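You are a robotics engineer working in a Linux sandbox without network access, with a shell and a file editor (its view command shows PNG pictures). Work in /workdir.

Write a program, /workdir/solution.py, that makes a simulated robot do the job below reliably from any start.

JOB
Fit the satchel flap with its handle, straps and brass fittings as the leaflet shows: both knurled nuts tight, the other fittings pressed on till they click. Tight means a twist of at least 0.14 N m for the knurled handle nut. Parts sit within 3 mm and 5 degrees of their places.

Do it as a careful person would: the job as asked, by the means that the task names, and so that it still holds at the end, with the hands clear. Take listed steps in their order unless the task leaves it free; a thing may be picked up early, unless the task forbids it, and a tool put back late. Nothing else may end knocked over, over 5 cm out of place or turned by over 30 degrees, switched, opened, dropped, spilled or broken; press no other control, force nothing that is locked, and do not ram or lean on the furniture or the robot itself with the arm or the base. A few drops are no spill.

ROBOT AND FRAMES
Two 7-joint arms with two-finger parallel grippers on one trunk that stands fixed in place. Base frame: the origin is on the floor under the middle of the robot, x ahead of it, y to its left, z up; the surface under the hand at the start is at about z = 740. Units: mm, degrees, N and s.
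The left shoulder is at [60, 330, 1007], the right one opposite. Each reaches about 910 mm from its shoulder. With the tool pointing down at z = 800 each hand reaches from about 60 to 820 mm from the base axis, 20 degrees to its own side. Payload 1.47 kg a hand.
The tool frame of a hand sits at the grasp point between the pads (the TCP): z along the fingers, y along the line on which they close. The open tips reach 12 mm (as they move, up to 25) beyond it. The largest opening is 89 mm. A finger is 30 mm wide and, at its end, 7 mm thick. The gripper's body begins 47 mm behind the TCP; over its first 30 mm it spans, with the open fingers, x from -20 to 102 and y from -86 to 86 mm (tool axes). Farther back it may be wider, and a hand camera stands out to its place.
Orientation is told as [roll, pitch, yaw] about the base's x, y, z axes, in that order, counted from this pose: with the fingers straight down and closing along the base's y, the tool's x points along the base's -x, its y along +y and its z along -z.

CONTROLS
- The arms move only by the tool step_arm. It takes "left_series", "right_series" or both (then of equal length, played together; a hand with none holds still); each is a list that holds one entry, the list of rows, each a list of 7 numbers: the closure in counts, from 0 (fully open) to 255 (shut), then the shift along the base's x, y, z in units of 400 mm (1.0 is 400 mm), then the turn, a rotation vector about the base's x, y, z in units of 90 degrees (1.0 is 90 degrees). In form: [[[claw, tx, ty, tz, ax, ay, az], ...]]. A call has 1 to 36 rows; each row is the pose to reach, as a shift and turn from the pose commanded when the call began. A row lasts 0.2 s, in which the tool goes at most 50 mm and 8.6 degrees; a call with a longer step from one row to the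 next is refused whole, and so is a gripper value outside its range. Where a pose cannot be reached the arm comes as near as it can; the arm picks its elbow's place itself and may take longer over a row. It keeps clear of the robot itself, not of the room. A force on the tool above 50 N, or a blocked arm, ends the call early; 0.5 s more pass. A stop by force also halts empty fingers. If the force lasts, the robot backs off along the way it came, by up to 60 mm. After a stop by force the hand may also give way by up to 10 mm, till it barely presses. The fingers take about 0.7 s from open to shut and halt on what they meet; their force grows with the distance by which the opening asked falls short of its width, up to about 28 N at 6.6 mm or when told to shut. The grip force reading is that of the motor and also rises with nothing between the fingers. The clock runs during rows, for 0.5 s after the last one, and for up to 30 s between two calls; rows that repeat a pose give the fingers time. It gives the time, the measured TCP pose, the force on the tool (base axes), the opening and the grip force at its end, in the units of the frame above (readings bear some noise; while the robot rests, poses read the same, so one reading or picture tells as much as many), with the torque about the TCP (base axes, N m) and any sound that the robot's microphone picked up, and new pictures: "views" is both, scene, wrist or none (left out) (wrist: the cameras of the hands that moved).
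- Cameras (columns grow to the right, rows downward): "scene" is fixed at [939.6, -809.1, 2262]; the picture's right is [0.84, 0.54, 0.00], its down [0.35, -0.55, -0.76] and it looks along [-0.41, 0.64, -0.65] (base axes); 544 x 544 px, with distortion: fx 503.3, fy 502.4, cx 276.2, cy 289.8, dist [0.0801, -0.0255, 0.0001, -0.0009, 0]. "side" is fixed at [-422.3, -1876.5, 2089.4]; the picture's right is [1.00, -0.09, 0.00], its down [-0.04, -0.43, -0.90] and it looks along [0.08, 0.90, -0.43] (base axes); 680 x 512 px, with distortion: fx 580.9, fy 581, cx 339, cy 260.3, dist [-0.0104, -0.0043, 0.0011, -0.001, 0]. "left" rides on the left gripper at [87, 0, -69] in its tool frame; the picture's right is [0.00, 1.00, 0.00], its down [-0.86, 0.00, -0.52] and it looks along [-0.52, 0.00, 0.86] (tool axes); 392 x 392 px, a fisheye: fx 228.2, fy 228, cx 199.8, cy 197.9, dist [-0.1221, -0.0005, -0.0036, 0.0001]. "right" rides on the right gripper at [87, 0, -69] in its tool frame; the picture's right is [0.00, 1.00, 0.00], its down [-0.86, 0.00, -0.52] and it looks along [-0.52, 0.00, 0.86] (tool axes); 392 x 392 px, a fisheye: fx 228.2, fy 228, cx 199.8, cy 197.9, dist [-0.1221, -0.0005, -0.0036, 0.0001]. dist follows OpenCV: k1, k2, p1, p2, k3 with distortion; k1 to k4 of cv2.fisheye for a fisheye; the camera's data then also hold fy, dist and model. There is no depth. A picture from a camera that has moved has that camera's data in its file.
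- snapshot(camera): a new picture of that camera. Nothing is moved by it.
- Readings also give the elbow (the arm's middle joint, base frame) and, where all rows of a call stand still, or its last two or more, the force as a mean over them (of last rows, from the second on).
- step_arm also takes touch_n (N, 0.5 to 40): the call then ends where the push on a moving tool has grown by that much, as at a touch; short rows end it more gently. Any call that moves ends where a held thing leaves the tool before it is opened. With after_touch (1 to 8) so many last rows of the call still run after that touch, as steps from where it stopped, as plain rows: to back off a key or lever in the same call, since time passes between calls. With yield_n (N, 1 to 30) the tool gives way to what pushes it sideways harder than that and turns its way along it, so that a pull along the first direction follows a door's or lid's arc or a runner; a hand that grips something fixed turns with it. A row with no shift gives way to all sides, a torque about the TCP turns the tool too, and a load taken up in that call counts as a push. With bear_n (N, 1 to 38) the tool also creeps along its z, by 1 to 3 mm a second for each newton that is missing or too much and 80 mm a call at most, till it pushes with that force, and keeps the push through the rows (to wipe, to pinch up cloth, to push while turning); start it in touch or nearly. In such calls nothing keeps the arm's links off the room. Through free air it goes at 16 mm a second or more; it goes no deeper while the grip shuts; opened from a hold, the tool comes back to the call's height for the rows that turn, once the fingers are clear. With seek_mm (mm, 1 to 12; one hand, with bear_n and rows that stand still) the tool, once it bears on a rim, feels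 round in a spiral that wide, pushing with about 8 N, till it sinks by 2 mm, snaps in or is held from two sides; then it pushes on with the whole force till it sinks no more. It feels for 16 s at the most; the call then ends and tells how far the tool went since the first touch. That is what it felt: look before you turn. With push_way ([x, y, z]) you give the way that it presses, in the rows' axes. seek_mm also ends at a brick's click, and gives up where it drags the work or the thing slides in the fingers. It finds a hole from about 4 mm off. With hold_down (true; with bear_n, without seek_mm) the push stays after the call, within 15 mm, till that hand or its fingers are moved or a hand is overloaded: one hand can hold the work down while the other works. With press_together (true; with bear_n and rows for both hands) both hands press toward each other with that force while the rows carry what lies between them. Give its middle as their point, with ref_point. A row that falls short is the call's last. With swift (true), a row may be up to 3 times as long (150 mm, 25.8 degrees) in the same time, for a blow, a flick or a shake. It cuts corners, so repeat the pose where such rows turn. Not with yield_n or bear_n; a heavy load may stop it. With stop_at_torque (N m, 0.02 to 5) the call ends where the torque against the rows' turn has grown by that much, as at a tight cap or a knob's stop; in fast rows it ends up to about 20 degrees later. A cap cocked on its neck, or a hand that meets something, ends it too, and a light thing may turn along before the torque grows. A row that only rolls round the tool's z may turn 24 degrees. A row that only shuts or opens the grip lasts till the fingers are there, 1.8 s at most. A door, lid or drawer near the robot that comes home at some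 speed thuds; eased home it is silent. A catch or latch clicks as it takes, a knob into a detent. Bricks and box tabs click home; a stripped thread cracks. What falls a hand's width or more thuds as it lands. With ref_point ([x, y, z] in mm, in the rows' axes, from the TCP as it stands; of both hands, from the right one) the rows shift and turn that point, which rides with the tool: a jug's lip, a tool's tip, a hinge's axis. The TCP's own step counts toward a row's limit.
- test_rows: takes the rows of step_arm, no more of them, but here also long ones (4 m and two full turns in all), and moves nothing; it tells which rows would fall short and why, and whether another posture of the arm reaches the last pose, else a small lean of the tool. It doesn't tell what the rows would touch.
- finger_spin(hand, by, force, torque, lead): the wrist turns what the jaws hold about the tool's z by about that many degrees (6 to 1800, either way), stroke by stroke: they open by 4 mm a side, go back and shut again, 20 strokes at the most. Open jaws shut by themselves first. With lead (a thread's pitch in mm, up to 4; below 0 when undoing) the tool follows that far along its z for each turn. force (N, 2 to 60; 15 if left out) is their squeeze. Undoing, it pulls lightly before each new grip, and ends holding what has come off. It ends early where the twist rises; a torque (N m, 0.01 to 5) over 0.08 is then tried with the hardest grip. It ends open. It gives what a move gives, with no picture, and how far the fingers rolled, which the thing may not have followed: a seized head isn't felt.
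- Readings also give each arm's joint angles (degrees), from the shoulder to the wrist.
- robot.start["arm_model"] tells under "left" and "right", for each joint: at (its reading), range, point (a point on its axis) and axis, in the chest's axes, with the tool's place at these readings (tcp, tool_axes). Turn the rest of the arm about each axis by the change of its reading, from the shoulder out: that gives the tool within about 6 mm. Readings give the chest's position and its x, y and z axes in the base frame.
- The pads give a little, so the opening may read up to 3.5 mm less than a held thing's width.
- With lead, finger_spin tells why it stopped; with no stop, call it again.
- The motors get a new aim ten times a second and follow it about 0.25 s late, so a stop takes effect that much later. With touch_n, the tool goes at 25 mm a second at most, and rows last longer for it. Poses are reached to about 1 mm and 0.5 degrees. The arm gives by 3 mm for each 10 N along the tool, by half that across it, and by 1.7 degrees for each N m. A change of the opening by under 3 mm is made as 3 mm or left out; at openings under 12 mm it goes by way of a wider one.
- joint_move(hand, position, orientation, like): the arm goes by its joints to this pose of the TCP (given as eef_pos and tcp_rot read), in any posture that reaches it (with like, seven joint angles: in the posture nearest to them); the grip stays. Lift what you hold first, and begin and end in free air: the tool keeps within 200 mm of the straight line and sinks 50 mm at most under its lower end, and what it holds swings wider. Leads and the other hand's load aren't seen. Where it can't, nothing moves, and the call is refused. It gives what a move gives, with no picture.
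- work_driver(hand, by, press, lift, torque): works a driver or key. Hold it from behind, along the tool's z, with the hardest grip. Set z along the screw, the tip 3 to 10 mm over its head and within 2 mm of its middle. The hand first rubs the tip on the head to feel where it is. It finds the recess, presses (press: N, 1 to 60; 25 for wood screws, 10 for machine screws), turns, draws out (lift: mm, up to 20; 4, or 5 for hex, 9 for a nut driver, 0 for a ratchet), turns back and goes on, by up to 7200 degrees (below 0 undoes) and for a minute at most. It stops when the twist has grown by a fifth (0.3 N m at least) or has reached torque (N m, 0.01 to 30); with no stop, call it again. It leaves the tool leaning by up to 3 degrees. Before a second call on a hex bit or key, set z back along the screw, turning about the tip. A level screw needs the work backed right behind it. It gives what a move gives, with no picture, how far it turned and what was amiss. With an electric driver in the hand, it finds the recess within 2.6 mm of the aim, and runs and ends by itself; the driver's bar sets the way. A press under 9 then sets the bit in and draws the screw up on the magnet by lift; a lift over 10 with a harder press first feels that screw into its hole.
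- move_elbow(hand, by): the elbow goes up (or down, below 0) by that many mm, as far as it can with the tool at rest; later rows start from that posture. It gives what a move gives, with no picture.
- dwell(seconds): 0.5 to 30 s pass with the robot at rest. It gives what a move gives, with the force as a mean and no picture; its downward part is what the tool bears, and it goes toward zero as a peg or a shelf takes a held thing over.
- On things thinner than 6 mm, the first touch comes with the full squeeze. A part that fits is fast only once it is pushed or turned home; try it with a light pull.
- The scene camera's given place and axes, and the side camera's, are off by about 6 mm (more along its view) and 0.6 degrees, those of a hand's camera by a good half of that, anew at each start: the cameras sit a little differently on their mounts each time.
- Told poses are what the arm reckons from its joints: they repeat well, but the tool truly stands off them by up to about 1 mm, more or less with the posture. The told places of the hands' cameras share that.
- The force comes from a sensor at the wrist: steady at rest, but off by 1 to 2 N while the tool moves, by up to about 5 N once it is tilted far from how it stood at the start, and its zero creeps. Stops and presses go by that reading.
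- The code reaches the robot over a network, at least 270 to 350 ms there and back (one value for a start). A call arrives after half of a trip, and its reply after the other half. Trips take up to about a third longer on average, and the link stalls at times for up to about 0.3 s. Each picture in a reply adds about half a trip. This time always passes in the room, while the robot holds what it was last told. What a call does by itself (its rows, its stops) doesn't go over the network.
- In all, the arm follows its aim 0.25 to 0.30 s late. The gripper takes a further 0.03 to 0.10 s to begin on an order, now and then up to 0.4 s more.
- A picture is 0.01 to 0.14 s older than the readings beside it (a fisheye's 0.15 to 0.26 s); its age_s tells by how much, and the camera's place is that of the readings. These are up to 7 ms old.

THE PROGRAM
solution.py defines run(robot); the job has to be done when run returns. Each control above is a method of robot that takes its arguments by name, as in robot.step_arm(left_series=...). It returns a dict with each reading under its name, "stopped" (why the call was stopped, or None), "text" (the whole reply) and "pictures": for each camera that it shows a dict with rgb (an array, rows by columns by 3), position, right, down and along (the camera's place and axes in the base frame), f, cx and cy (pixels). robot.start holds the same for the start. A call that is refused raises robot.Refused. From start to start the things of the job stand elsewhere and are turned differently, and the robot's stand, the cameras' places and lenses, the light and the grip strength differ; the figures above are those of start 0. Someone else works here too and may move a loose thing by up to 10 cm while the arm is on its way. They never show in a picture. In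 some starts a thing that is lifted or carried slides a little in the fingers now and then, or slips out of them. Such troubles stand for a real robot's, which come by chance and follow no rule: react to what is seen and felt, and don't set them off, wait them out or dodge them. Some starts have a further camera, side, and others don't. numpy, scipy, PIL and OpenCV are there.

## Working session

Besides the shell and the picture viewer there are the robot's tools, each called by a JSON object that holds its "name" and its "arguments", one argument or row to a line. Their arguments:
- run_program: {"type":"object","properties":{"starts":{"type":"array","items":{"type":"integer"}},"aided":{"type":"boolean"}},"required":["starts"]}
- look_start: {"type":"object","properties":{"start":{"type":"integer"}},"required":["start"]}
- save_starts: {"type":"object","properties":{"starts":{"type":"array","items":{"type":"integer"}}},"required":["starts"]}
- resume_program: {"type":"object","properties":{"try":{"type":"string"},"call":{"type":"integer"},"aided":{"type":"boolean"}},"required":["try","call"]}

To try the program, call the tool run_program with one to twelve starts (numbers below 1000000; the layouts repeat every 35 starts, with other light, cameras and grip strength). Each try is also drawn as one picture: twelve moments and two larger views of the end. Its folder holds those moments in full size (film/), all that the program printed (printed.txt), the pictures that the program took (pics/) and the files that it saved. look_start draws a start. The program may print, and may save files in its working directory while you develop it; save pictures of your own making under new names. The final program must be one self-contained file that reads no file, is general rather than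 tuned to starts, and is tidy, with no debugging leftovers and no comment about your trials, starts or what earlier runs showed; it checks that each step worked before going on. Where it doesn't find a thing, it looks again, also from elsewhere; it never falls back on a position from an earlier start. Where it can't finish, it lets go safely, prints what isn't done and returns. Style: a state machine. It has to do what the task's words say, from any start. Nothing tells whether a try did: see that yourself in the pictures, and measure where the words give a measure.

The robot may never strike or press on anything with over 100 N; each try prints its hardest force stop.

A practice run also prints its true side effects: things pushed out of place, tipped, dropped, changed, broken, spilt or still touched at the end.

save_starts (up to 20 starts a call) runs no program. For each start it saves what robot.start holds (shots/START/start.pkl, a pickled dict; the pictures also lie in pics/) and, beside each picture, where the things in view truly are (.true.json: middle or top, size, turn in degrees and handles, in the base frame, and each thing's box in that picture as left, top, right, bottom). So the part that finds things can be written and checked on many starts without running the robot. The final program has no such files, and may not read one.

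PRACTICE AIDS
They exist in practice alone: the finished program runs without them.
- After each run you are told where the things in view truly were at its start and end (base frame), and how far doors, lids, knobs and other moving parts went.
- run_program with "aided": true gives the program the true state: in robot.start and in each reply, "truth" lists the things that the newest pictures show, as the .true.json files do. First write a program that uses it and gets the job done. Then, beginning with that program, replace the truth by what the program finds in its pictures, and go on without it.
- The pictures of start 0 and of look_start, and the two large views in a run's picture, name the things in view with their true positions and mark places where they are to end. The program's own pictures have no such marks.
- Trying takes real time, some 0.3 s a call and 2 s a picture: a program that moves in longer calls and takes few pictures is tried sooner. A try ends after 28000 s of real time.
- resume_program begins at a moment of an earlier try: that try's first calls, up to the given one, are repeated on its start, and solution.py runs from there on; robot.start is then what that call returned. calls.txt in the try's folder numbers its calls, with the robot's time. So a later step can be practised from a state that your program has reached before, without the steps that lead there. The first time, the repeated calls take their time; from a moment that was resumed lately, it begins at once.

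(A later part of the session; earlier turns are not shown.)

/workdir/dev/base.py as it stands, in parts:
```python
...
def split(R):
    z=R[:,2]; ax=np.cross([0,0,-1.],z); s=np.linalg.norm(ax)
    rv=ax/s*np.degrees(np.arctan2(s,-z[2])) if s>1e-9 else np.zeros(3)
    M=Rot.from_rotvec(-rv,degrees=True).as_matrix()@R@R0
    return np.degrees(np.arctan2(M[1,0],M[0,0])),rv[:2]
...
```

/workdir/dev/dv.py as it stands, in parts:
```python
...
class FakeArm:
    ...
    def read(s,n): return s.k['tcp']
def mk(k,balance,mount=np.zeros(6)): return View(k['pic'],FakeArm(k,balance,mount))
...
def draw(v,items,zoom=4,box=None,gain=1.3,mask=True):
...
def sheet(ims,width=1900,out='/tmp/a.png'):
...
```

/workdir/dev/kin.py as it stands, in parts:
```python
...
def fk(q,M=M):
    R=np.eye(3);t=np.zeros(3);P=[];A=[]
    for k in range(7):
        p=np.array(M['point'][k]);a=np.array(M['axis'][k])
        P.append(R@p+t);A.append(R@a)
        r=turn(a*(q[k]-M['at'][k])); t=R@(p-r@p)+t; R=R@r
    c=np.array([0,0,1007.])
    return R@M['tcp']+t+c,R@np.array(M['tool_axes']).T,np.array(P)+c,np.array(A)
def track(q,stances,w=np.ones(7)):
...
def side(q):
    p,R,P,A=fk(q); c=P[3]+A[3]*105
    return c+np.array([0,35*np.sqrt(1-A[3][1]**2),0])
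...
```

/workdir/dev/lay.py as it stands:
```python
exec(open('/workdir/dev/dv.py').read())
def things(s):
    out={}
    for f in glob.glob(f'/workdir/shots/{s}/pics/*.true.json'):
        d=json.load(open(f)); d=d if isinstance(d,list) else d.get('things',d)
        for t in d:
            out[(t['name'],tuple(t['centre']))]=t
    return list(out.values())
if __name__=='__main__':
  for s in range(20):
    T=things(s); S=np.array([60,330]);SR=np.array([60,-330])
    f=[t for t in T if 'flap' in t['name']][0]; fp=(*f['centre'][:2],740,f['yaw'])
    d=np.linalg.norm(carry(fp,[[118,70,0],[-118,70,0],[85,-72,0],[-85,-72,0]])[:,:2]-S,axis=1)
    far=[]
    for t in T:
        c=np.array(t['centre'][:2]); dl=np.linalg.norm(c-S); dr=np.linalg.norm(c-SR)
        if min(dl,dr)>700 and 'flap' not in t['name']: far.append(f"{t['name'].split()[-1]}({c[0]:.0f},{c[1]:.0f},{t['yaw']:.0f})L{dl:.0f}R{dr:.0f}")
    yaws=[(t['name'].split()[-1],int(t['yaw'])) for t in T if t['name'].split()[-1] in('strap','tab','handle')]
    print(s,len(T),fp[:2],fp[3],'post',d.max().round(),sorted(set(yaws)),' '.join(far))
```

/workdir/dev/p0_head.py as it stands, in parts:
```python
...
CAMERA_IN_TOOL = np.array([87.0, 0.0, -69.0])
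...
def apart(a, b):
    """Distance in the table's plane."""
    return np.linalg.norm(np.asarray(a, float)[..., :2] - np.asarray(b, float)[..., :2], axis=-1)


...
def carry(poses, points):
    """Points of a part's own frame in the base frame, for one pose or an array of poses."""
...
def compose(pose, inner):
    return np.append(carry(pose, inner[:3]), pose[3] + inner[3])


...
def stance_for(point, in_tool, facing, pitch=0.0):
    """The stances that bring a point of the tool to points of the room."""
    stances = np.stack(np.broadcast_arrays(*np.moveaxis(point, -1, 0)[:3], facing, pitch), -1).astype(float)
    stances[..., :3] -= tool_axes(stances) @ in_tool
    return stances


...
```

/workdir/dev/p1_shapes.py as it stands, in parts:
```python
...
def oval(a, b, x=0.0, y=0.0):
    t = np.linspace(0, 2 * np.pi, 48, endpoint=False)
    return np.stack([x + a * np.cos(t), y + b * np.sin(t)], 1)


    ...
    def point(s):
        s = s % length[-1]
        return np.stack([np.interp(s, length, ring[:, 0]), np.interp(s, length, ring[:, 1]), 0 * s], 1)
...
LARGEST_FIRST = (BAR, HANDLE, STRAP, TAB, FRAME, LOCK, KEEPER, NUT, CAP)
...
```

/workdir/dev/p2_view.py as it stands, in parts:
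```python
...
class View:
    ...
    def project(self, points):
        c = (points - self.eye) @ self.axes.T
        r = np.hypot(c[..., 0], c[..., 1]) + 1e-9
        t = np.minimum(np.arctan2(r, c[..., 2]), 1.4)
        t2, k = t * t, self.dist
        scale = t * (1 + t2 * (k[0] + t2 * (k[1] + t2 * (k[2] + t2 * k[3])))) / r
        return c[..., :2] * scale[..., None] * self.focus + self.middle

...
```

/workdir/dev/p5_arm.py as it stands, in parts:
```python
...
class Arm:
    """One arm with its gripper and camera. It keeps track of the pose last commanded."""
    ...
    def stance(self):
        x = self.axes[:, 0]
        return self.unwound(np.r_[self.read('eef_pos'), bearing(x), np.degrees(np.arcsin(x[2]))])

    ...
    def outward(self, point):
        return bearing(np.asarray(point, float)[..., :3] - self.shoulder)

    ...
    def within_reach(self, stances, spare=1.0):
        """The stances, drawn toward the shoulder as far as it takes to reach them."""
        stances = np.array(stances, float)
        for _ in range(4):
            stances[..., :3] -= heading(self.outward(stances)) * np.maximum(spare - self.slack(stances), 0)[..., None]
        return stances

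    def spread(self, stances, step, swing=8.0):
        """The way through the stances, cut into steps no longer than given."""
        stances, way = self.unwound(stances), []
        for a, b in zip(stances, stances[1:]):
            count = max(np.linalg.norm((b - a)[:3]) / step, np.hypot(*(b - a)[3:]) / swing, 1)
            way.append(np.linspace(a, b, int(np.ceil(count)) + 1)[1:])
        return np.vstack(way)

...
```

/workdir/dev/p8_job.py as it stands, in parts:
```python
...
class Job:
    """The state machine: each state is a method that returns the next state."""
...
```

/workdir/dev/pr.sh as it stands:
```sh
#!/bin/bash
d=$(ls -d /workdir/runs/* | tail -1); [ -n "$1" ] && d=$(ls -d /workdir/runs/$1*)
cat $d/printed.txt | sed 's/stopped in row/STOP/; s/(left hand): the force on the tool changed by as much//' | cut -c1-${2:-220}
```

View /workdir/runs/021_start5/film.png

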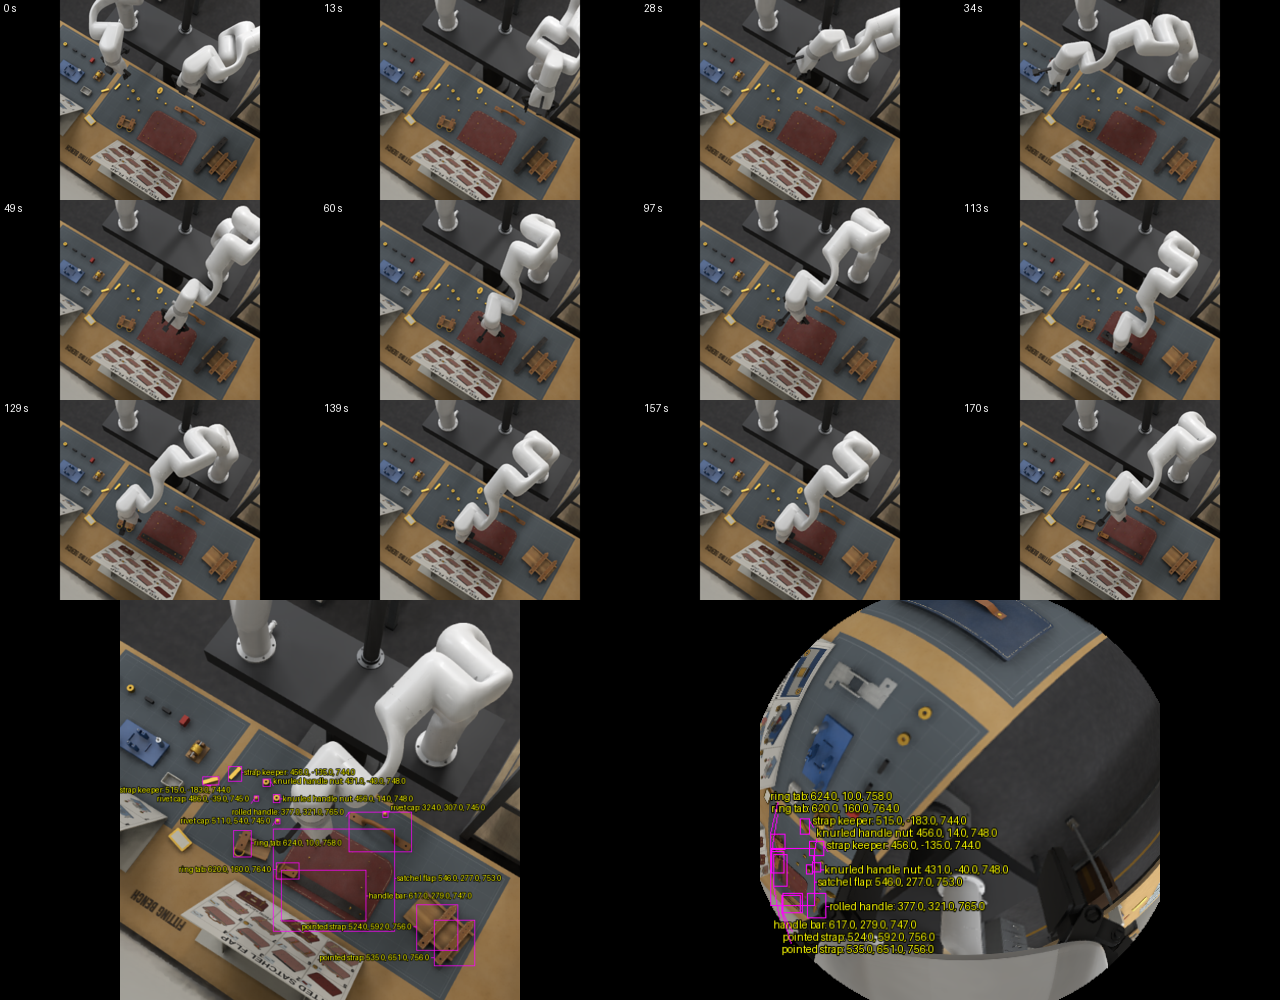

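```bash
cd /workdir; cat >> dev/dv.py <<'EOF'
def load(run):
    d=sorted(glob.glob(f'/workdir/runs/{run}*'))[-1]; K=[]
    with open(d+'/views.pkl','rb') as f:
        while True:
            try: K.append(pickle.load(f))
            except EOFError: break
    return K
def vk(k,mount=None): return mk(k,k['balance'],k['mount'] if mount is None else mount)
SH={s.name:s for s in LARGEST_FIRST}
EOF
cat > /tmp/u.py <<'EOF'
exec(open('/workdir/dev/dv.py').read())
K=load('021'); ims=[]
for i in (17,18):
    k=K[i]; v=vk(k); sh=SH[k['thing'][0]]
    pose=k['thing'][1] if k['hold'] is None else compose(v.stance[:4],k['hold'])
    fl=np.r_[k['flap'][:2],740,k['flap'][3]]
    im=draw(v,[(sh,pose)],zoom=5,box=(110,120,290,330),mask=False)
    for x,h in ((86,25),(118,22)):
        P=carry(fl,np.c_[oval(2.5,2.5,x,70),np.full(48,h)]); uv=(v.project(P)+.5)*5-.5-np.array([110,120])*5
        for u in uv[::3]: cv2.circle(im,(int(u[0]),int(u[1])),1,(255,0,255),-1)
    ims.append(im)
    print([t for t in k['truth'] if 'tab' in t['name'] or 'flap' in t['name']])
sheet(ims)
EOF
python3 /tmp/u.py; grep -l -i "tab" dev/e*.py; for r in 006 007 008 009; do echo == $r; dev/pr.sh $r | head -30; done
```

```text
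[{'name': 'satchel flap', 'centre': [546.0, 277.0, 753.0], 'size': [290.0, 210.0, 25.0], 'yaw': -88.0, 'tilt': 0, 'foot_top_z': [740.0, 765.0]}, {'name': 'ring tab', 'centre': [611.0, 69.0, 758.0], 'size': [82.0, 32.0, 9.0], 'yaw': 12.0, 'tilt': 0, 'foot_top_z': [754.0, 763.0]}, {'name': 'ring tab', 'centre': [624.0, 10.0, 758.0], 'size': [82.0, 32.0, 9.0], 'yaw': 12.0, 'tilt': 0, 'foot_top_z': [754.0, 763.0]}]
[{'name': 'satchel flap', 'centre': [546.0, 277.0, 753.0], 'size': [290.0, 210.0, 25.0], 'yaw': -88.0, 'tilt': 0, 'foot_top_z': [740.0, 765.0]}, {'name': 'ring tab', 'centre': [621.0, 163.0, 776.0], 'size': [82.0, 32.0, 9.0], 'yaw': -88.0, 'tilt': 0, 'foot_top_z': [772.0, 781.0]}, {'name': 'ring tab', 'centre': [624.0, 10.0, 758.0], 'size': [82.0, 32.0, 9.0], 'yaw': 12.0, 'tilt': 0, 'foot_top_z': [754.0, 763.0]}]
dev/e7.py
== 006
3.6 right home p=[ 349.6 -400.4 1000. ] yaw=179.9 lean=[ 0.1 -0.2] F=[0. 0. 0.] T=[-0.01  0.    0.  ] w=89.0 g=0.0 q=[-13 -36   0 143   0  72 -14]  
7.7 left home p=[450.2 299.6 950. ] yaw=-179.8 lean=[-0.   0.2] F=[-0.1 -0.3  0.1] T=[ 0.05 -0.02  0.  ] w=89.0 g=0.0 q=[  5 -14  -1 134   0  60   5]  
14.0 left touch p=[369.9 520.5 756. ] yaw=179.9 lean=[ 0.2 -0.2] F=[-0.2 -0.4  1. ] T=[ 0.06 -0.01  0.01] w=89.0 g=0.3 q=[-10   7 -20 151   7  22 -37] STOP 12  as was asked; the commanded pose now lies on the row's line,
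     [370.0, 520.6, 756.1] [-0.3, -0.3, 0.8]
21.4 left touch p=[370.5 520.2 763.1] yaw=179.9 lean=[-0.1 -0.1] F=[-0.3 -0.8  1.1] T=[0.12 0.   0.02] w=70.1 g=0.1 q=[-10   6 -21 151   6  24 -36] STOP 9  as was asked; the commanded pose now lies on the row's line, as 
     [370.0, 519.9, 763.1] [0.1, -0.5, 0.6]
28.1 left touch p=[369.7 519.9 767.3] yaw=-179.6 lean=[-0.2 -0.1] F=[-0.2 -0.5  1.4] T=[0.07 0.03 0.01] w=49.9 g=0.1 q=[-10   5 -21 151   5  24 -35] STOP 6  as was asked; the commanded pose now lies on the row's line, as
     [369.8, 520.1, 767.3] [-0.4, -0.3, 1.1]
34.8 left touch p=[370.6 520.  768.9] yaw=179.9 lean=[0.3 0.1] F=[-0.4 -0.4  0.9] T=[ 0.05 -0.06  0.  ] w=38.1 g=0.1 q=[ -9   5 -21 151   3  24 -34] STOP 6  as was asked; the commanded pose now lies on the row's line, as
     [370.6, 520.1, 769.0] [-0.3, -0.6, 0.8]
41.4 left touch p=[370.  520.4 769.6] yaw=179.9 lean=[-0.1 -0.1] F=[-0.5  0.   1.1] T=[ 0.   -0.02  0.01] w=25.9 g=0.0 q=[-10   5 -21 151   4  25 -35] STOP 5  as was asked; the commanded pose now lies on the row's line, 
     [370.0, 520.5, 769.7] [-0.4, 0.0, 1.0]
47.9 left touch p=[370.5 519.5 770.1] yaw=179.9 lean=[-0.1 -0.1] F=[-0.4 -0.4  1.1] T=[ 0.05 -0.02  0.01] w=14.1 g=0.1 q=[-10   4 -21 151   4  25 -35] STOP 5  as was asked; the commanded pose now lies on the row's line, 
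     [370.5, 519.6, 770.1] [-0.2, -0.4, 1.1]
54.4 left touch p=[370.2 520.2 768.9] yaw=179.9 lean=[0.  0.5] F=[-0.6 -0.3  0.8] T=[ 0.04 -0.05  0.01] w=0.0 g=23.1 q=[-10   5 -21 151   4  25 -34] STOP 5  as was asked; the commanded pose now lies on the row's line, as
     [370.2, 520.3, 769.0] [-0.6, -0.2, 0.8]
64.1 left touch flap p=[546.4 278.3 770.4] yaw=179.9 lean=[-0.1 -0.1] F=[ 0.  -0.8  0.1] T=[ 0.12  0.   -0.01] w=14.1 g=0.0 q=[ 11  22  -5 124   3  34   4] STOP 8  as was asked; the commanded pose now lies on the row's l
67.0 left go p=[545.2 277.7 849.6] yaw=-179.6 lean=[0.3 0.2] F=[ 0.  -0.5  0.4] T=[ 0.09 -0.01 -0.01] w=14.1 g=0.1 q=[ 12  13  -5 122   1  46   6]  
69.4 left go p=[511.7 532.8 849.7] yaw=168.9 lean=[ 0.3 -0.1] F=[-0.2 -0.7  0.2] T=[ 0.12 -0.02  0.  ] w=41.9 g=0.1 q=[-10  14 -15 121   5  46 -39]  
71.0 left go p=[510.9 533.3 790.4] yaw=168.9 lean=[ 0.3 -0.1] F=[-0.2 -0.5  0.3] T=[ 0.08 -0.03  0.  ] w=41.9 g=0.1 q=[-11  21 -14 123   7  37 -40]  
72.9 left go p=[512.8 533.6 784.2] yaw=168.9 lean=[ 0.6 -0.1] F=[-0.4 -1.1  2.1] T=[ 0.07 -0.04  0.01] w=41.9 g=0.1 q=[-11  22 -13 123   8  36 -40] STOP 4  as was asked; the commanded pose now lies on the row's line, as 
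74.5 left grip p=[513.2 533.9 783.2] yaw=169.0 lean=[ 0.6 -0.2] F=[ 0.  -0.5  0.4] T=[0.07 0.   0.  ] w=0.0 g=15.8 q=[-11  22 -13 123   8  36 -40]  
76.0 left go p=[511.4 532.6 803. ] yaw=169.0 lean=[-0.1 -0.1] F=[-0.2 -0.7 -0.1] T=[ 0.12 -0.03  0.  ] w=0.0 g=16.2 q=[-11  19 -14 122   7  39 -40]  
held [   1.51    1.37  -29.2  -180.24]
79.9 left go p=[616.1 277.5 809.1] yaw=91.8 lean=[-0.2 -0. ] F=[ 0.  -0.3  0.1] T=[0.05 0.   0.  ] w=0.0 g=15.7 q=[ -1  28   7 106  -4  46 -80]  
   T handle bar [510.0, 542.0, 756.0] 6.0 0 [754.0, 758.0]
81.5 left go p=[616.2 277.7 797.1] yaw=91.9 lean=[-0.2  0.1] F=[ 0.  -0.1  0.2] T=[0.03 0.   0.  ] w=0.0 g=15.8 q=[ -1  30   7 107  -4  44 -80]  
85.3 left go p=[616.9 277.6 771.6] yaw=91.9 lean=[-0.2  0.1] F=[ 0.  -0.4  0.2] T=[ 0.05  0.   -0.01] w=0.0 g=16.2 q=[ -1  32   6 107  -5  41 -80]  
   T handle bar [510.0, 542.0, 756.0] 6.0 0 [754.0, 758.0]
   T satchel flap [546.0, 278.0, 753.0] -88.0 0 [740.0, 765.0]
== 007
3.6 right home p=[ 349.6 -400.4 1000. ] yaw=179.9 lean=[ 0.1 -0.2] F=[0. 0. 0.] T=[-0.01  0.    0.  ] w=89.0 g=0.0  
7.7 left home p=[450.2 299.6 950. ] yaw=-179.8 lean=[-0.   0.2] F=[-0.1 -0.3  0.1] T=[ 0.05 -0.02  0.  ] w=89.0 g=0.0  
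9.0 left go p=[450.  299.7 950. ] yaw=-179.9 lean=[-0.   0.2] F=[-0.2 -0.3  0.2] T=[ 0.06 -0.03  0.01] w=89.0 g=0.1  
11.4 left go p=[511.4 533.7 849.8] yaw=168.5 lean=[ 0.1 -0.2] F=[ 0.3 -0.1  0.4] T=[0.03 0.06 0.  ] w=41.6 g=0.1  
12.9 left go p=[510.7 532.6 791. ] yaw=168.5 lean=[ 0.1 -0.2] F=[ 0.3 -0.4  0.1] T=[0.05 0.06 0.01] w=41.6 g=0.0  
14.6 left go p=[511.3 533.4 778.9] yaw=168.5 lean=[ 0.1 -0.2] F=[-0.3 -0.2  0.2] T=[ 0.04 -0.04  0.01] w=41.6 g=0.0  
16.4 left grip p=[511.4 533.4 779.2] yaw=168.8 lean=[ 0.1 -0.2] F=[-0.3  0.2  0.7] T=[ 0.02 -0.08  0.03] w=28.2 g=27.8  
18.1 left go p=[511.7 533.2 804.2] yaw=168.8 lean=[-0.2  0.1] F=[ 0.  -0.2 -0.3] T=[ 0.04  0.   -0.01] w=28.2 g=28.6  
held [-1.7000e-01  5.4000e-01 -2.5200e+01 -1.8004e+02]
19.6 left go p=[511.4 532.9 830.6] yaw=168.8 lean=[-0.2  0.1] F=[ 0.2 -0.4  0. ] T=[0.09 0.02 0.  ] w=28.2 g=27.8  
22.6 left go p=[616.3 278.8 830.2] yaw=92.0 lean=[-0.1  0.1] F=[ 0.  -0.3 -0.1] T=[0.05 0.   0.  ] w=28.2 g=27.9  
24.1 left go p=[616.5 279.5 793.7] yaw=92.0 lean=[-0.1  0.1] F=[ 0.2 -0.3  0.1] T=[0.05 0.04 0.01] w=28.2 g=27.3  
   T handle bar [616.0, 280.0, 771.0] -88.0 1 [768.0, 773.0]
  want [616.3  279.29 770.2 ] -268.02
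27.9 left go p=[617.1 279.1 769.9] yaw=92.1 lean=[-0.1 -0. ] F=[-1.7  0.1  3.9] T=[ 0.06 -0.03  0.03] w=28.2 g=28.2  
   T handle bar [617.0, 280.0, 747.0] -88.0 0 [745.0, 749.0]
   T satchel flap [546.0, 277.0, 753.0] -88.0 0 [740.0, 765.0]
29.8 left grip p=[617.  279.1 769.8] yaw=92.0 lean=[-0.1  0.1] F=[-0.4 -0.5  0.3] T=[ 0.08 -0.05  0.01] w=40.0 g=0.0  
31.3 left go p=[616.  279.2 820.7] yaw=92.0 lean=[-0.1  0.1] F=[ 0.  -0.2  0.1] T=[0.03 0.   0.  ] w=40.0 g=0.1  
   T handle bar [617.0, 280.0, 747.0] -88.0 0 [745.0, 749.0]
   T satchel flap [546.0, 277.0, 753.0] -88.0 0 [740.0, 765.0]
== 008
held [-12.47   0.28 -25.1  180.07]
44.2 left go p=[599.4  65.  830.3] yaw=-168.1 lean=[ 0.  -0.1] F=[ 0.1 -0.1 -0.1] T=[0.01 0.02 0.  ] w=23.7 g=27.5  
47.9 left go p=[620.  176.3 830.3] yaw=92.3 lean=[0.1 0. ] F=[-0.1 -0.5  0.3] T=[ 0.07 -0.02  0.01] w=23.7 g=27.9  
49.4 left go p=[619.4 177.  794.4] yaw=92.3 lean=[0.1 0. ] F=[-0.1 -0.1  0.1] T=[ 0.03 -0.02  0.  ] w=23.7 g=28.0  
   T ring tab [619.0, 165.0, 773.0] -88.0 0 [769.0, 778.0]
   T ring tab [623.0, 13.0, 758.0] 12.0 0 [754.0, 763.0]
  want [619.85 176.65 774.1 ] -268.02
53.1 left go p=[620.3 177.  774.3] yaw=92.3 lean=[-0.1 -0.1] F=[-2.   0.8  4. ] T=[-0.01  0.   -0.03] w=23.7 g=27.8  
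   T ring tab [620.0, 165.0, 754.0] -88.0 0 [749.0, 758.0]
   T ring tab [623.0, 13.0, 758.0] 12.0 0 [754.0, 763.0]
   T satchel flap [546.0, 277.0, 753.0] -88.0 0 [740.0, 765.0]
54.9 left grip p=[620.1 177.  774.3] yaw=92.3 lean=[0.1 0. ] F=[-0.2 -0.3  0.2] T=[ 0.05 -0.02  0.  ] w=36.5 g=0.1  
56.4 left go p=[619.9 176.3 824.2] yaw=92.3 lean=[0. 0.] F=[ 0.  -0.4  0.1] T=[ 0.06  0.01 -0.01] w=36.5 g=0.0  
   T ring tab [620.0, 165.0, 753.0] -88.0 0 [749.0, 758.0]
   T ring tab [623.0, 13.0, 758.0] 12.0 0 [754.0, 763.0]
   T satchel flap [546.0, 277.0, 753.0] -88.0 0 [740.0, 765.0]
held [-13.24  -0.28 -25.3  180.07]
69.2 left go p=[610.9   6.3 830.6] yaw=-168.1 lean=[-0.   0.1] F=[-0.2 -0.5  0.1] T=[ 0.08 -0.03  0.  ] w=24.0 g=27.5  
72.9 left go p=[612.4 381.3 830.6] yaw=-88.1 lean=[ 0.2 -0.1] F=[-0.3 -0.3  0.4] T=[ 0.04 -0.05 -0.01] w=24.0 g=27.7  
74.4 left go p=[612.6 381.5 794.2] yaw=-88.1 lean=[0.2 0. ] F=[-0.2 -0.4  0.1] T=[ 0.06 -0.02  0.  ] w=24.0 g=27.5  
   T ring tab [620.0, 165.0, 753.0] -88.0 0 [749.0, 758.0]
   T ring tab [612.0, 394.0, 773.0] 92.0 0 [769.0, 778.0]
  want [612.79 380.82 774.3 ] -88.02
77.9 left go p=[612.9 380.3 774.5] yaw=-88.1 lean=[0.2 0. ] F=[ 0.2 -0.1  0.4] T=[0.01 0.02 0.01] w=24.0 g=28.2 STOP 12 (left hand): the force on the tool changed by as muc 
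   T ring tab [620.0, 165.0, 753.0] -88.0 0 [749.0, 758.0]
   T ring tab [613.0, 394.0, 754.0] 92.0 0 [749.0, 758.0]
   T satchel flap [546.0, 277.0, 753.0] -88.0 0 [740.0, 765.0]
79.3 left grip p=[612.9 380.3 774.5] yaw=-88.1 lean=[0.2 0. ] F=[ 0.  -0.2  0.2] T=[0.03 0.02 0.  ] w=36.5 g=0.0  
80.8 left go p=[613.  381.1 824.2] yaw=-88.1 lean=[ 0.2 -0.1] F=[ 0.  -0.6 -0.1] T=[0.08 0.   0.  ] w=36.5 g=0.0  
   T ring tab [620.0, 165.0, 753.0] -88.0 0 [749.0, 758.0]
== 009
held [  0.66   0.66 -28.4  179.8 ]
120.8 left go p=[454.6  13.3 849.5] yaw=-179.9 lean=[-0.1 -0.1] F=[ 0.1 -0.5 -0.2] T=[0.08 0.02 0.  ] w=18.2 g=27.7  
122.1 left go p=[454.5  13.3 849.3] yaw=-179.8 lean=[-0.1 -0.1] F=[ 0.1 -0.6 -0.2] T=[0.1  0.02 0.  ] w=18.2 g=27.4  
125.0 left go p=[620.2 193.6 829.6] yaw=-179.8 lean=[-0.1 -0.1] F=[-0.2 -0.6 -0.1] T=[ 0.1  -0.03  0.  ] w=18.2 g=27.9  
126.5 left go p=[619.7 193.6 799. ] yaw=-179.9 lean=[-0.1 -0.1] F=[ 0.  -0.6  0. ] T=[0.09 0.01 0.01] w=18.2 g=28.0  
   T knurled handle nut [620.0, 193.0, 779.0] -108.0 0 [771.0, 787.0]
   T knurled handle nut [431.0, -40.0, 748.0] 134.0 0 [740.0, 756.0]
  want [619.94 193.17 785.4 ] -180.0
128.8 left go p=[620.1 192.9 792.6] yaw=-179.9 lean=[-0.1 -0.1] F=[-0.4 -0.6  0.3] T=[0.11 0.01 0.01] w=18.2 g=28.0 STOP 6  
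   T knurled handle nut [620.0, 193.0, 773.0] -108.0 0 [764.0, 781.0]
   T knurled handle nut [431.0, -40.0, 748.0] 134.0 0 [740.0, 756.0]
   T satchel flap [546.0, 277.0, 753.0] -88.0 0 [740.0, 765.0]
time: 168.9
left_eef_pos: [620.4, 193.8, 791.8]
left_tcp_rot: [0.0, -0.7, 0.0]
left_ft_force: [0.2, -0.2, 0.3]
left_mean force: [0.13, -0.3, 0.19]
left_wrist_torque: [0.05, 0.01, -0.01]
left_gripper_width: 28.8
left_gripper_force: 0.0
left_joint angles: [-11.9, 36.5, 29.4, 102.0, -23.7, 47.1, -151.0]
left_elbow: [272.1, 348.0, 1215.9]
right_eef_pos: [349.9, -400.3, 1000.2]
right_tcp_rot: [-0.1, 0.2, -179.9]
right_ft_force: [0.2, 0.0, 0.1]
right_mean force: [0.17, 0.03, 0.16]
right_wrist_torque: [-0.01, 0.03, 0.0]
right_gripper_width: 89.0
right_gripper_force: 0.0
right_joint angles: [-13.0, -35.7, -0.5, 143.1, -0.2, 72.4, -13.5]
```

View /tmp/a.png

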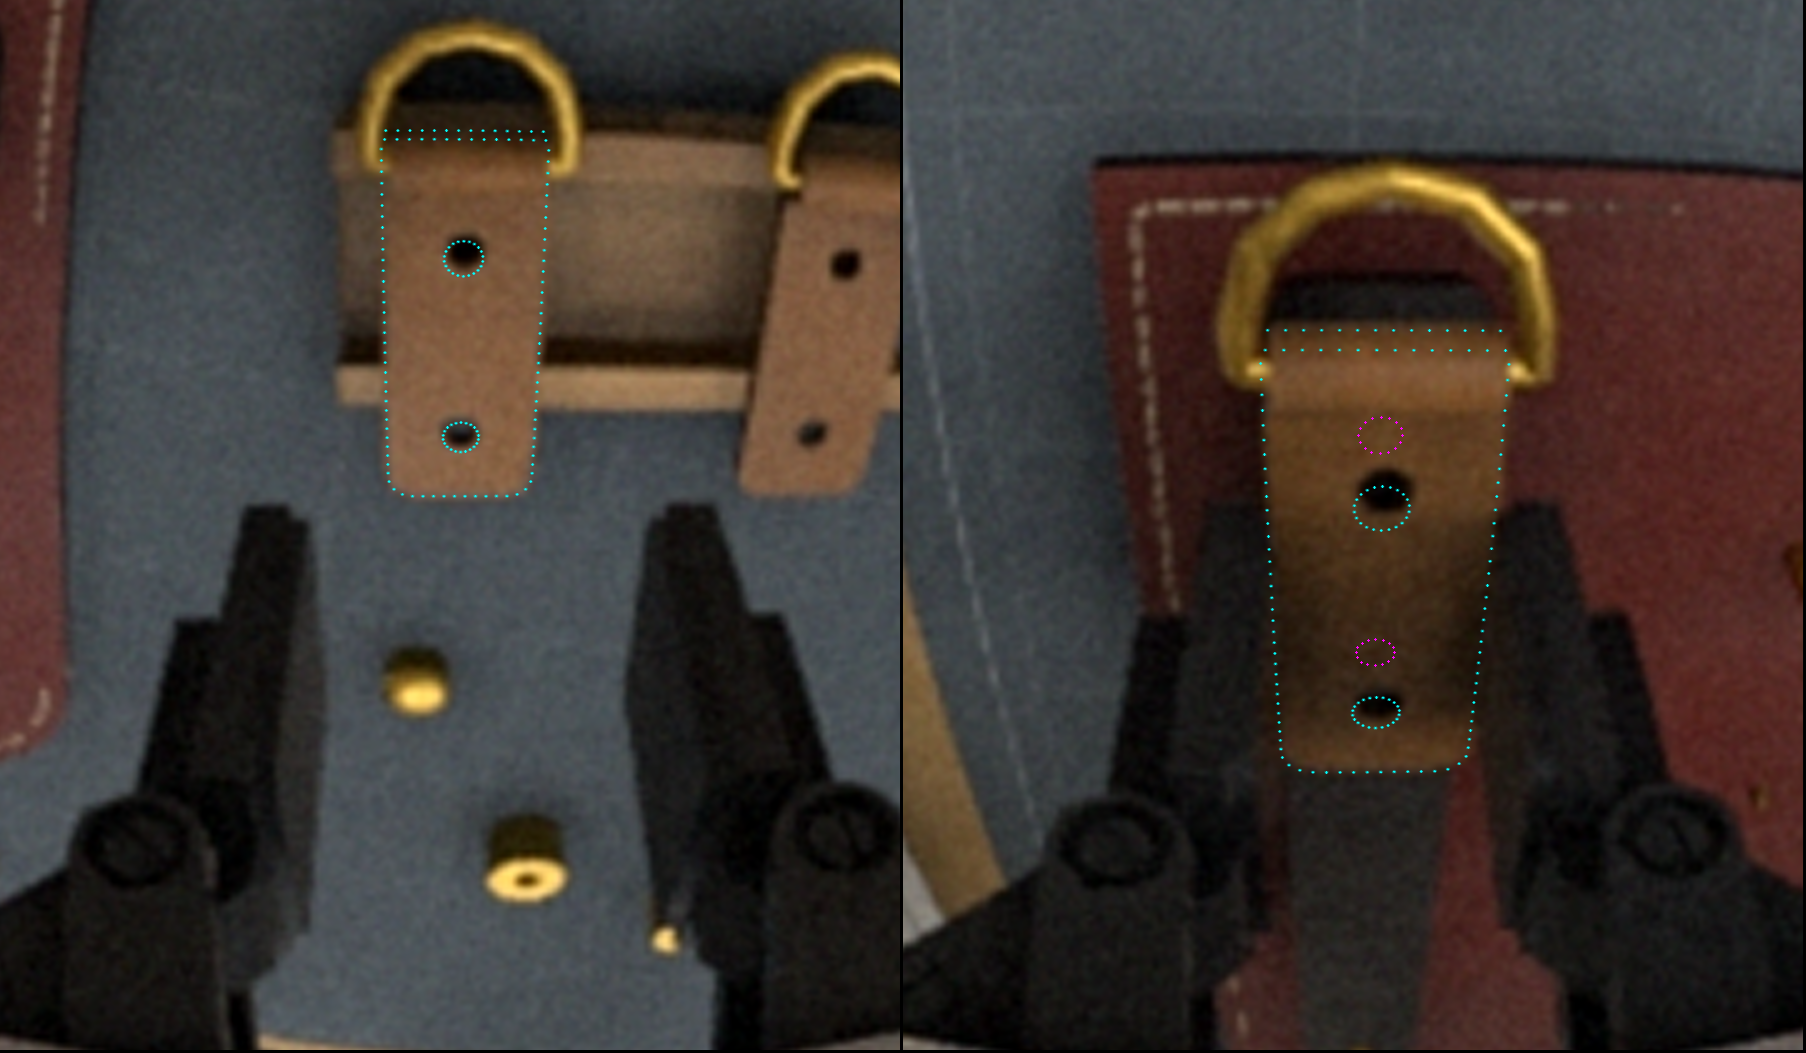

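```bash
cd /workdir; cat > /tmp/u.py <<'EOF'
exec(open('/workdir/dev/kin.py').read().split("if __name__")[0])
M5=pickle.load(open('/workdir/shots/5/start.pkl','rb'))['arm_model']['left']
print(M5['range'])
K=load('021'); S=[vk(k).stance for k in K[:5]]
print(np.array(S))
class R:
    def __init__(s,n): s.start=pickle.load(open(f'/workdir/shots/{n}/start.pkl','rb'))
L=Arm(R(5),'left'); way=-15
q=track([-(way-12),4,-12,102,0,74,0],[Job.HUB]*3)[-1]; print(q)
def overhead(point):
    stance = stance_for(np.r_[point[:2], 0], CAMERA_IN_TOOL, L.outward(np.r_[point[:2], 0]), 30)
    return L.within_reach(np.r_[stance[:2], 1045, stance[3:]], 5)
cur=Job.HUB
for p in ((560,270),(416,447),(376,57)):
    g=overhead(np.array(p,float)); W=L.spread([cur,g],40); Q=track(q,W); q=Q[-1]; cur=g
    for w,qq in zip(W,Q): print(w.round(),qq.round(),side(qq).round(),fk(qq)[2][[3,5]].round().ravel())
    print()
EOF
python3 /tmp/u.py; ls runs/021_start5/film runs/021_start5/pics | head -40
```

```text
[[-175.0, 175.0], [-116.0, 118.0], [-175.0, 175.0], [-3.0, 181.0], [-175.0, 175.0], [-95.0, 178.0], [-175.0, 175.0]]
[[ 519.1  274.9 1045.3   -7.    30.2]
 [ 379.5  433.1 1044.7   17.7   30. ]
 [ 519.9  275.2 1045.5   -6.8   30. ]
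 [ 380.3  433.4 1044.5   17.7   29.8]
 [ 348.    82.7 1044.9  -40.5   30.2]]
[ 26.83   3.64 -12.08 102.36   0.79  74.08  -0.44]
[ 535.  219. 1034.  -13.    8.] [ 26.  -4. -13. 113.  -1.  64.   1.] [ 116.  438. 1301.] [  91.  328. 1303.  430.  244. 1268.]
[ 530.  237. 1038.  -11.   15.] [ 26. -12. -13. 122.  -4.  54.   3.] [  79.  455. 1299.] [  57.  345. 1304.  396.  267. 1256.]
[ 525.  256. 1041.   -9.   22.] [ 24. -18. -13. 131.  -7.  45.   5.] [  45.  469. 1293.] [  25.  359. 1301.  363.  288. 1240.]
[ 519.  275. 1045.   -7.   30.] [ 21. -24. -13. 139. -10.  35.   8.] [  12.  478. 1285.] [  -4.  368. 1295.  333.  307. 1221.]

[ 496.  301. 1045.   -3.   30.] [ 18. -30. -13. 143. -13.  37.  11.] [ -21.  482. 1275.] [ -33.  373. 1286.  308.  324. 1221.]
[ 472.  328. 1045.    2.   30.] [ 15. -35. -13. 146. -15.  39.  13.] [ -53.  482. 1262.] [ -61.  373. 1275.  284.  340. 1222.]
[ 448.  355. 1045.    6.   30.] [ 11. -41. -13. 150. -16.  41.  15.] [ -85.  480. 1247.] [ -88.  371. 1262.  260.  355. 1222.]
[ 425.  381. 1045.   10.   30.] [  8. -46. -13. 152. -18.  44.  16.] [-116.  474. 1230.] [-113.  365. 1246.  237.  369. 1222.]
[ 401.  408. 1045.   14.   30.] [  4. -51. -14. 155. -19.  47.  16.] [-144.  466. 1211.] [-135.  356. 1230.  215.  383. 1222.]
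[ 377.  434. 1045.   18.   30.] [  0. -56. -15. 156. -21.  50.  16.] [-168.  455. 1191.] [-154.  344. 1213.  193.  396. 1222.]

[ 374.  395. 1045.   12.   30.] [  5. -59. -13. 158. -18.  52.  14.] [-167.  469. 1181.] [-164.  360. 1201.  186.  376. 1222.]
[ 370.  356. 1045.    5.   30.] [  9. -61. -11. 159. -16.  53.  13.] [-160.  486. 1176.] [-168.  377. 1193.  182.  357. 1222.]
[ 366.  317. 1045.   -1.   30.] [ 14. -62.  -9. 159. -14.  53.  12.] [-148.  505. 1176.] [-166.  395. 1190.  179.  338. 1221.]
[ 363.  278. 1045.   -8.   30.] [ 19. -62.  -7. 159. -11.  53.  11.] [-130.  523. 1181.] [-159.  412. 1192.  179.  319. 1221.]
[ 359.  239. 1045.  -15.   30.] [ 24. -60.  -5. 159.  -9.  51.  10.] [-107.  537. 1191.] [-146.  427. 1199.  180.  299. 1221.]
[ 356.  201. 1045.  -21.   30.] [ 29. -57.  -3. 158.  -7.  49.   8.] [ -81.  547. 1205.] [-129.  438. 1210.  184.  279. 1221.]
[ 352.  162. 1045.  -28.   30.] [ 34. -53.  -2. 157.  -5.  47.   7.] [ -52.  552. 1221.] [-108.  445. 1225.  189.  257. 1221.]
[ 349.  123. 1045.  -34.   30.] [ 38. -48.  -2. 154.  -4.  44.   4.] [ -20.  551. 1238.] [ -84.  446. 1241.  196.  234. 1221.]
[ 345.   84. 1045.  -41.   30.] [ 43. -43.  -2. 152.  -2.  41.   2.] [  12.  543. 1255.] [ -58.  441. 1257.  203.  209. 1221.]

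runs/021_start5/film:
00_0s.png
01_13s.png
02_28s.png
03_34s.png
04_49s.png
05_60s.png
06_97s.png
07_113s.png
08_129s.png
09_139s.png
10_157s.png
11_170s.png

runs/021_start5/pics:
000_left.json
000_left.png
000_right.json
000_right.png
000_scene.json
000_scene.png
000_side.json
000_side.png
004_left.json
004_left.png
005_left.json
005_left.png
007_left.json
007_left.png
011_left.json
011_left.png
012_left.json
012_left.png
013_left.json
013_left.png
015_left.json
015_left.png
016_left.json
016_left.png
018_left.json
```

```bash
cd /workdir; cat > /tmp/u.py <<'EOF'
exec(open('/workdir/dev/kin.py').read().split("if __name__")[0])
from lay import things
class R:
    def __init__(s,n): s.start=pickle.load(open(f'/workdir/shots/{n}/start.pkl','rb'))
L=Arm(R(5),'left'); way=-15
q0=track([-(way-12),4,-12,102,0,74,0],[Job.HUB]*3)[-1]
for s in range(20):
    T=things(s); f=[t for t in T if 'flap' in t['name']][0]['centre']
    out=[]
    for z in (60,190):
        worst=[]
        for t in T:
            c=np.array(t['centre'],float)
            if 'flap' in t['name'] or apart(c,L.shoulder)>480: continue
            g=np.r_[c[:2],767+z,L.outward(c),0]; Q=track(q0,L.spread([Job.HUB,np.r_[540,200,g[2],-15,0],g],30)); p=side(Q[-1])
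            d=np.array([p[0]-35-(f[0]-567),f[1]+290-p[1]]); gap=np.linalg.norm(np.maximum(d,0)) if d.max()>0 else d.max()
            worst.append((round(gap),t['name'].split()[-1],c[:2].round().tolist(),Q[-1][:3].round().tolist()))
        out.append(min(worst) if worst else None)
    print(s,f[:2],*out)
EOF
python3 /tmp/u.py
```

```text
0 [705.0, 327.0] (179, 'handle', [469.0, 365.0], [17.0, 2.0, -22.0]) (158, 'handle', [469.0, 365.0], [17.0, -11.0, -21.0])
1 [648.0, 294.0] (151, 'handle', [462.0, 321.0], [20.0, 1.0, -19.0]) (126, 'handle', [462.0, 321.0], [20.0, -13.0, -18.0])
2 [572.0, 201.0] (47, 'cap', [422.0, 370.0], [16.0, -6.0, -23.0]) (18, 'cap', [422.0, 370.0], [16.0, -21.0, -20.0])
3 [662.0, 236.0] (89, 'handle', [462.0, 349.0], [18.0, 1.0, -21.0]) (66, 'handle', [462.0, 349.0], [18.0, -13.0, -20.0])
4 [620.0, 268.0] (90, 'cap', [373.0, 380.0], [13.0, -16.0, -24.0]) (76, 'cap', [373.0, 380.0], [13.0, -32.0, -20.0])
5 [546.0, 278.0] (87, 'cap', [324.0, 307.0], [18.0, -28.0, -16.0]) (63, 'cap', [324.0, 307.0], [19.0, -43.0, -12.0])
6 [589.0, 268.0] (102, 'handle', [408.0, 354.0], [17.0, -9.0, -22.0]) (81, 'handle', [408.0, 354.0], [17.0, -24.0, -19.0])
7 [590.0, 276.0] (132, 'cap', [397.0, 221.0], [29.0, -8.0, -11.0]) (88, 'cap', [397.0, 221.0], [28.0, -22.0, -9.0])
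8 [653.0, 233.0] (97, 'handle', [460.0, 260.0], [25.0, 2.0, -15.0]) (68, 'handle', [460.0, 260.0], [25.0, -12.0, -14.0])
9 [414.0, 229.0] (9, 'handle', [228.0, 272.0], [24.0, -60.0, -8.0]) (-1, 'handle', [228.0, 272.0], [26.0, -67.0, -5.0])
10 [579.0, 222.0] (96, 'cap', [372.0, 180.0], [33.0, -9.0, -7.0]) (32, 'cap', [372.0, 180.0], [32.0, -24.0, -6.0])
11 [713.0, 347.0] (184, 'nut', [433.0, 388.0], [15.0, -4.0, -24.0]) (167, 'nut', [433.0, 388.0], [15.0, -18.0, -22.0])
12 [545.0, 197.0] (56, 'strap', [408.0, 551.0], [4.0, 3.0, -36.0]) (17, 'strap', [424.0, 493.0], [8.0, -15.0, -30.0])
13 [641.0, 277.0] (124, 'handle', [433.0, 325.0], [20.0, -4.0, -20.0]) (98, 'handle', [433.0, 325.0], [20.0, -19.0, -17.0])
14 [663.0, 241.0] (89, 'cap', [399.0, 215.0], [29.0, -7.0, -11.0]) (55, 'cap', [399.0, 215.0], [29.0, -21.0, -9.0])
15 [643.0, 236.0] (104, 'handle', [477.0, 291.0], [22.0, 4.0, -17.0]) (74, 'cap', [412.0, 146.0], [33.0, -13.0, -5.0])
16 [671.0, 287.0] (150, 'handle', [486.0, 328.0], [20.0, 5.0, -19.0]) (127, 'handle', [486.0, 328.0], [20.0, -8.0, -19.0])
17 [649.0, 210.0] (94, 'handle', [436.0, 171.0], [31.0, 2.0, -8.0]) (51, 'handle', [436.0, 171.0], [31.0, -11.0, -8.0])
18 [662.0, 231.0] None None
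19 [598.0, 273.0] (101, 'handle', [406.0, 412.0], [13.0, -8.0, -27.0]) (71, 'cap', [369.0, 236.0], [27.0, -29.0, -9.0])
```

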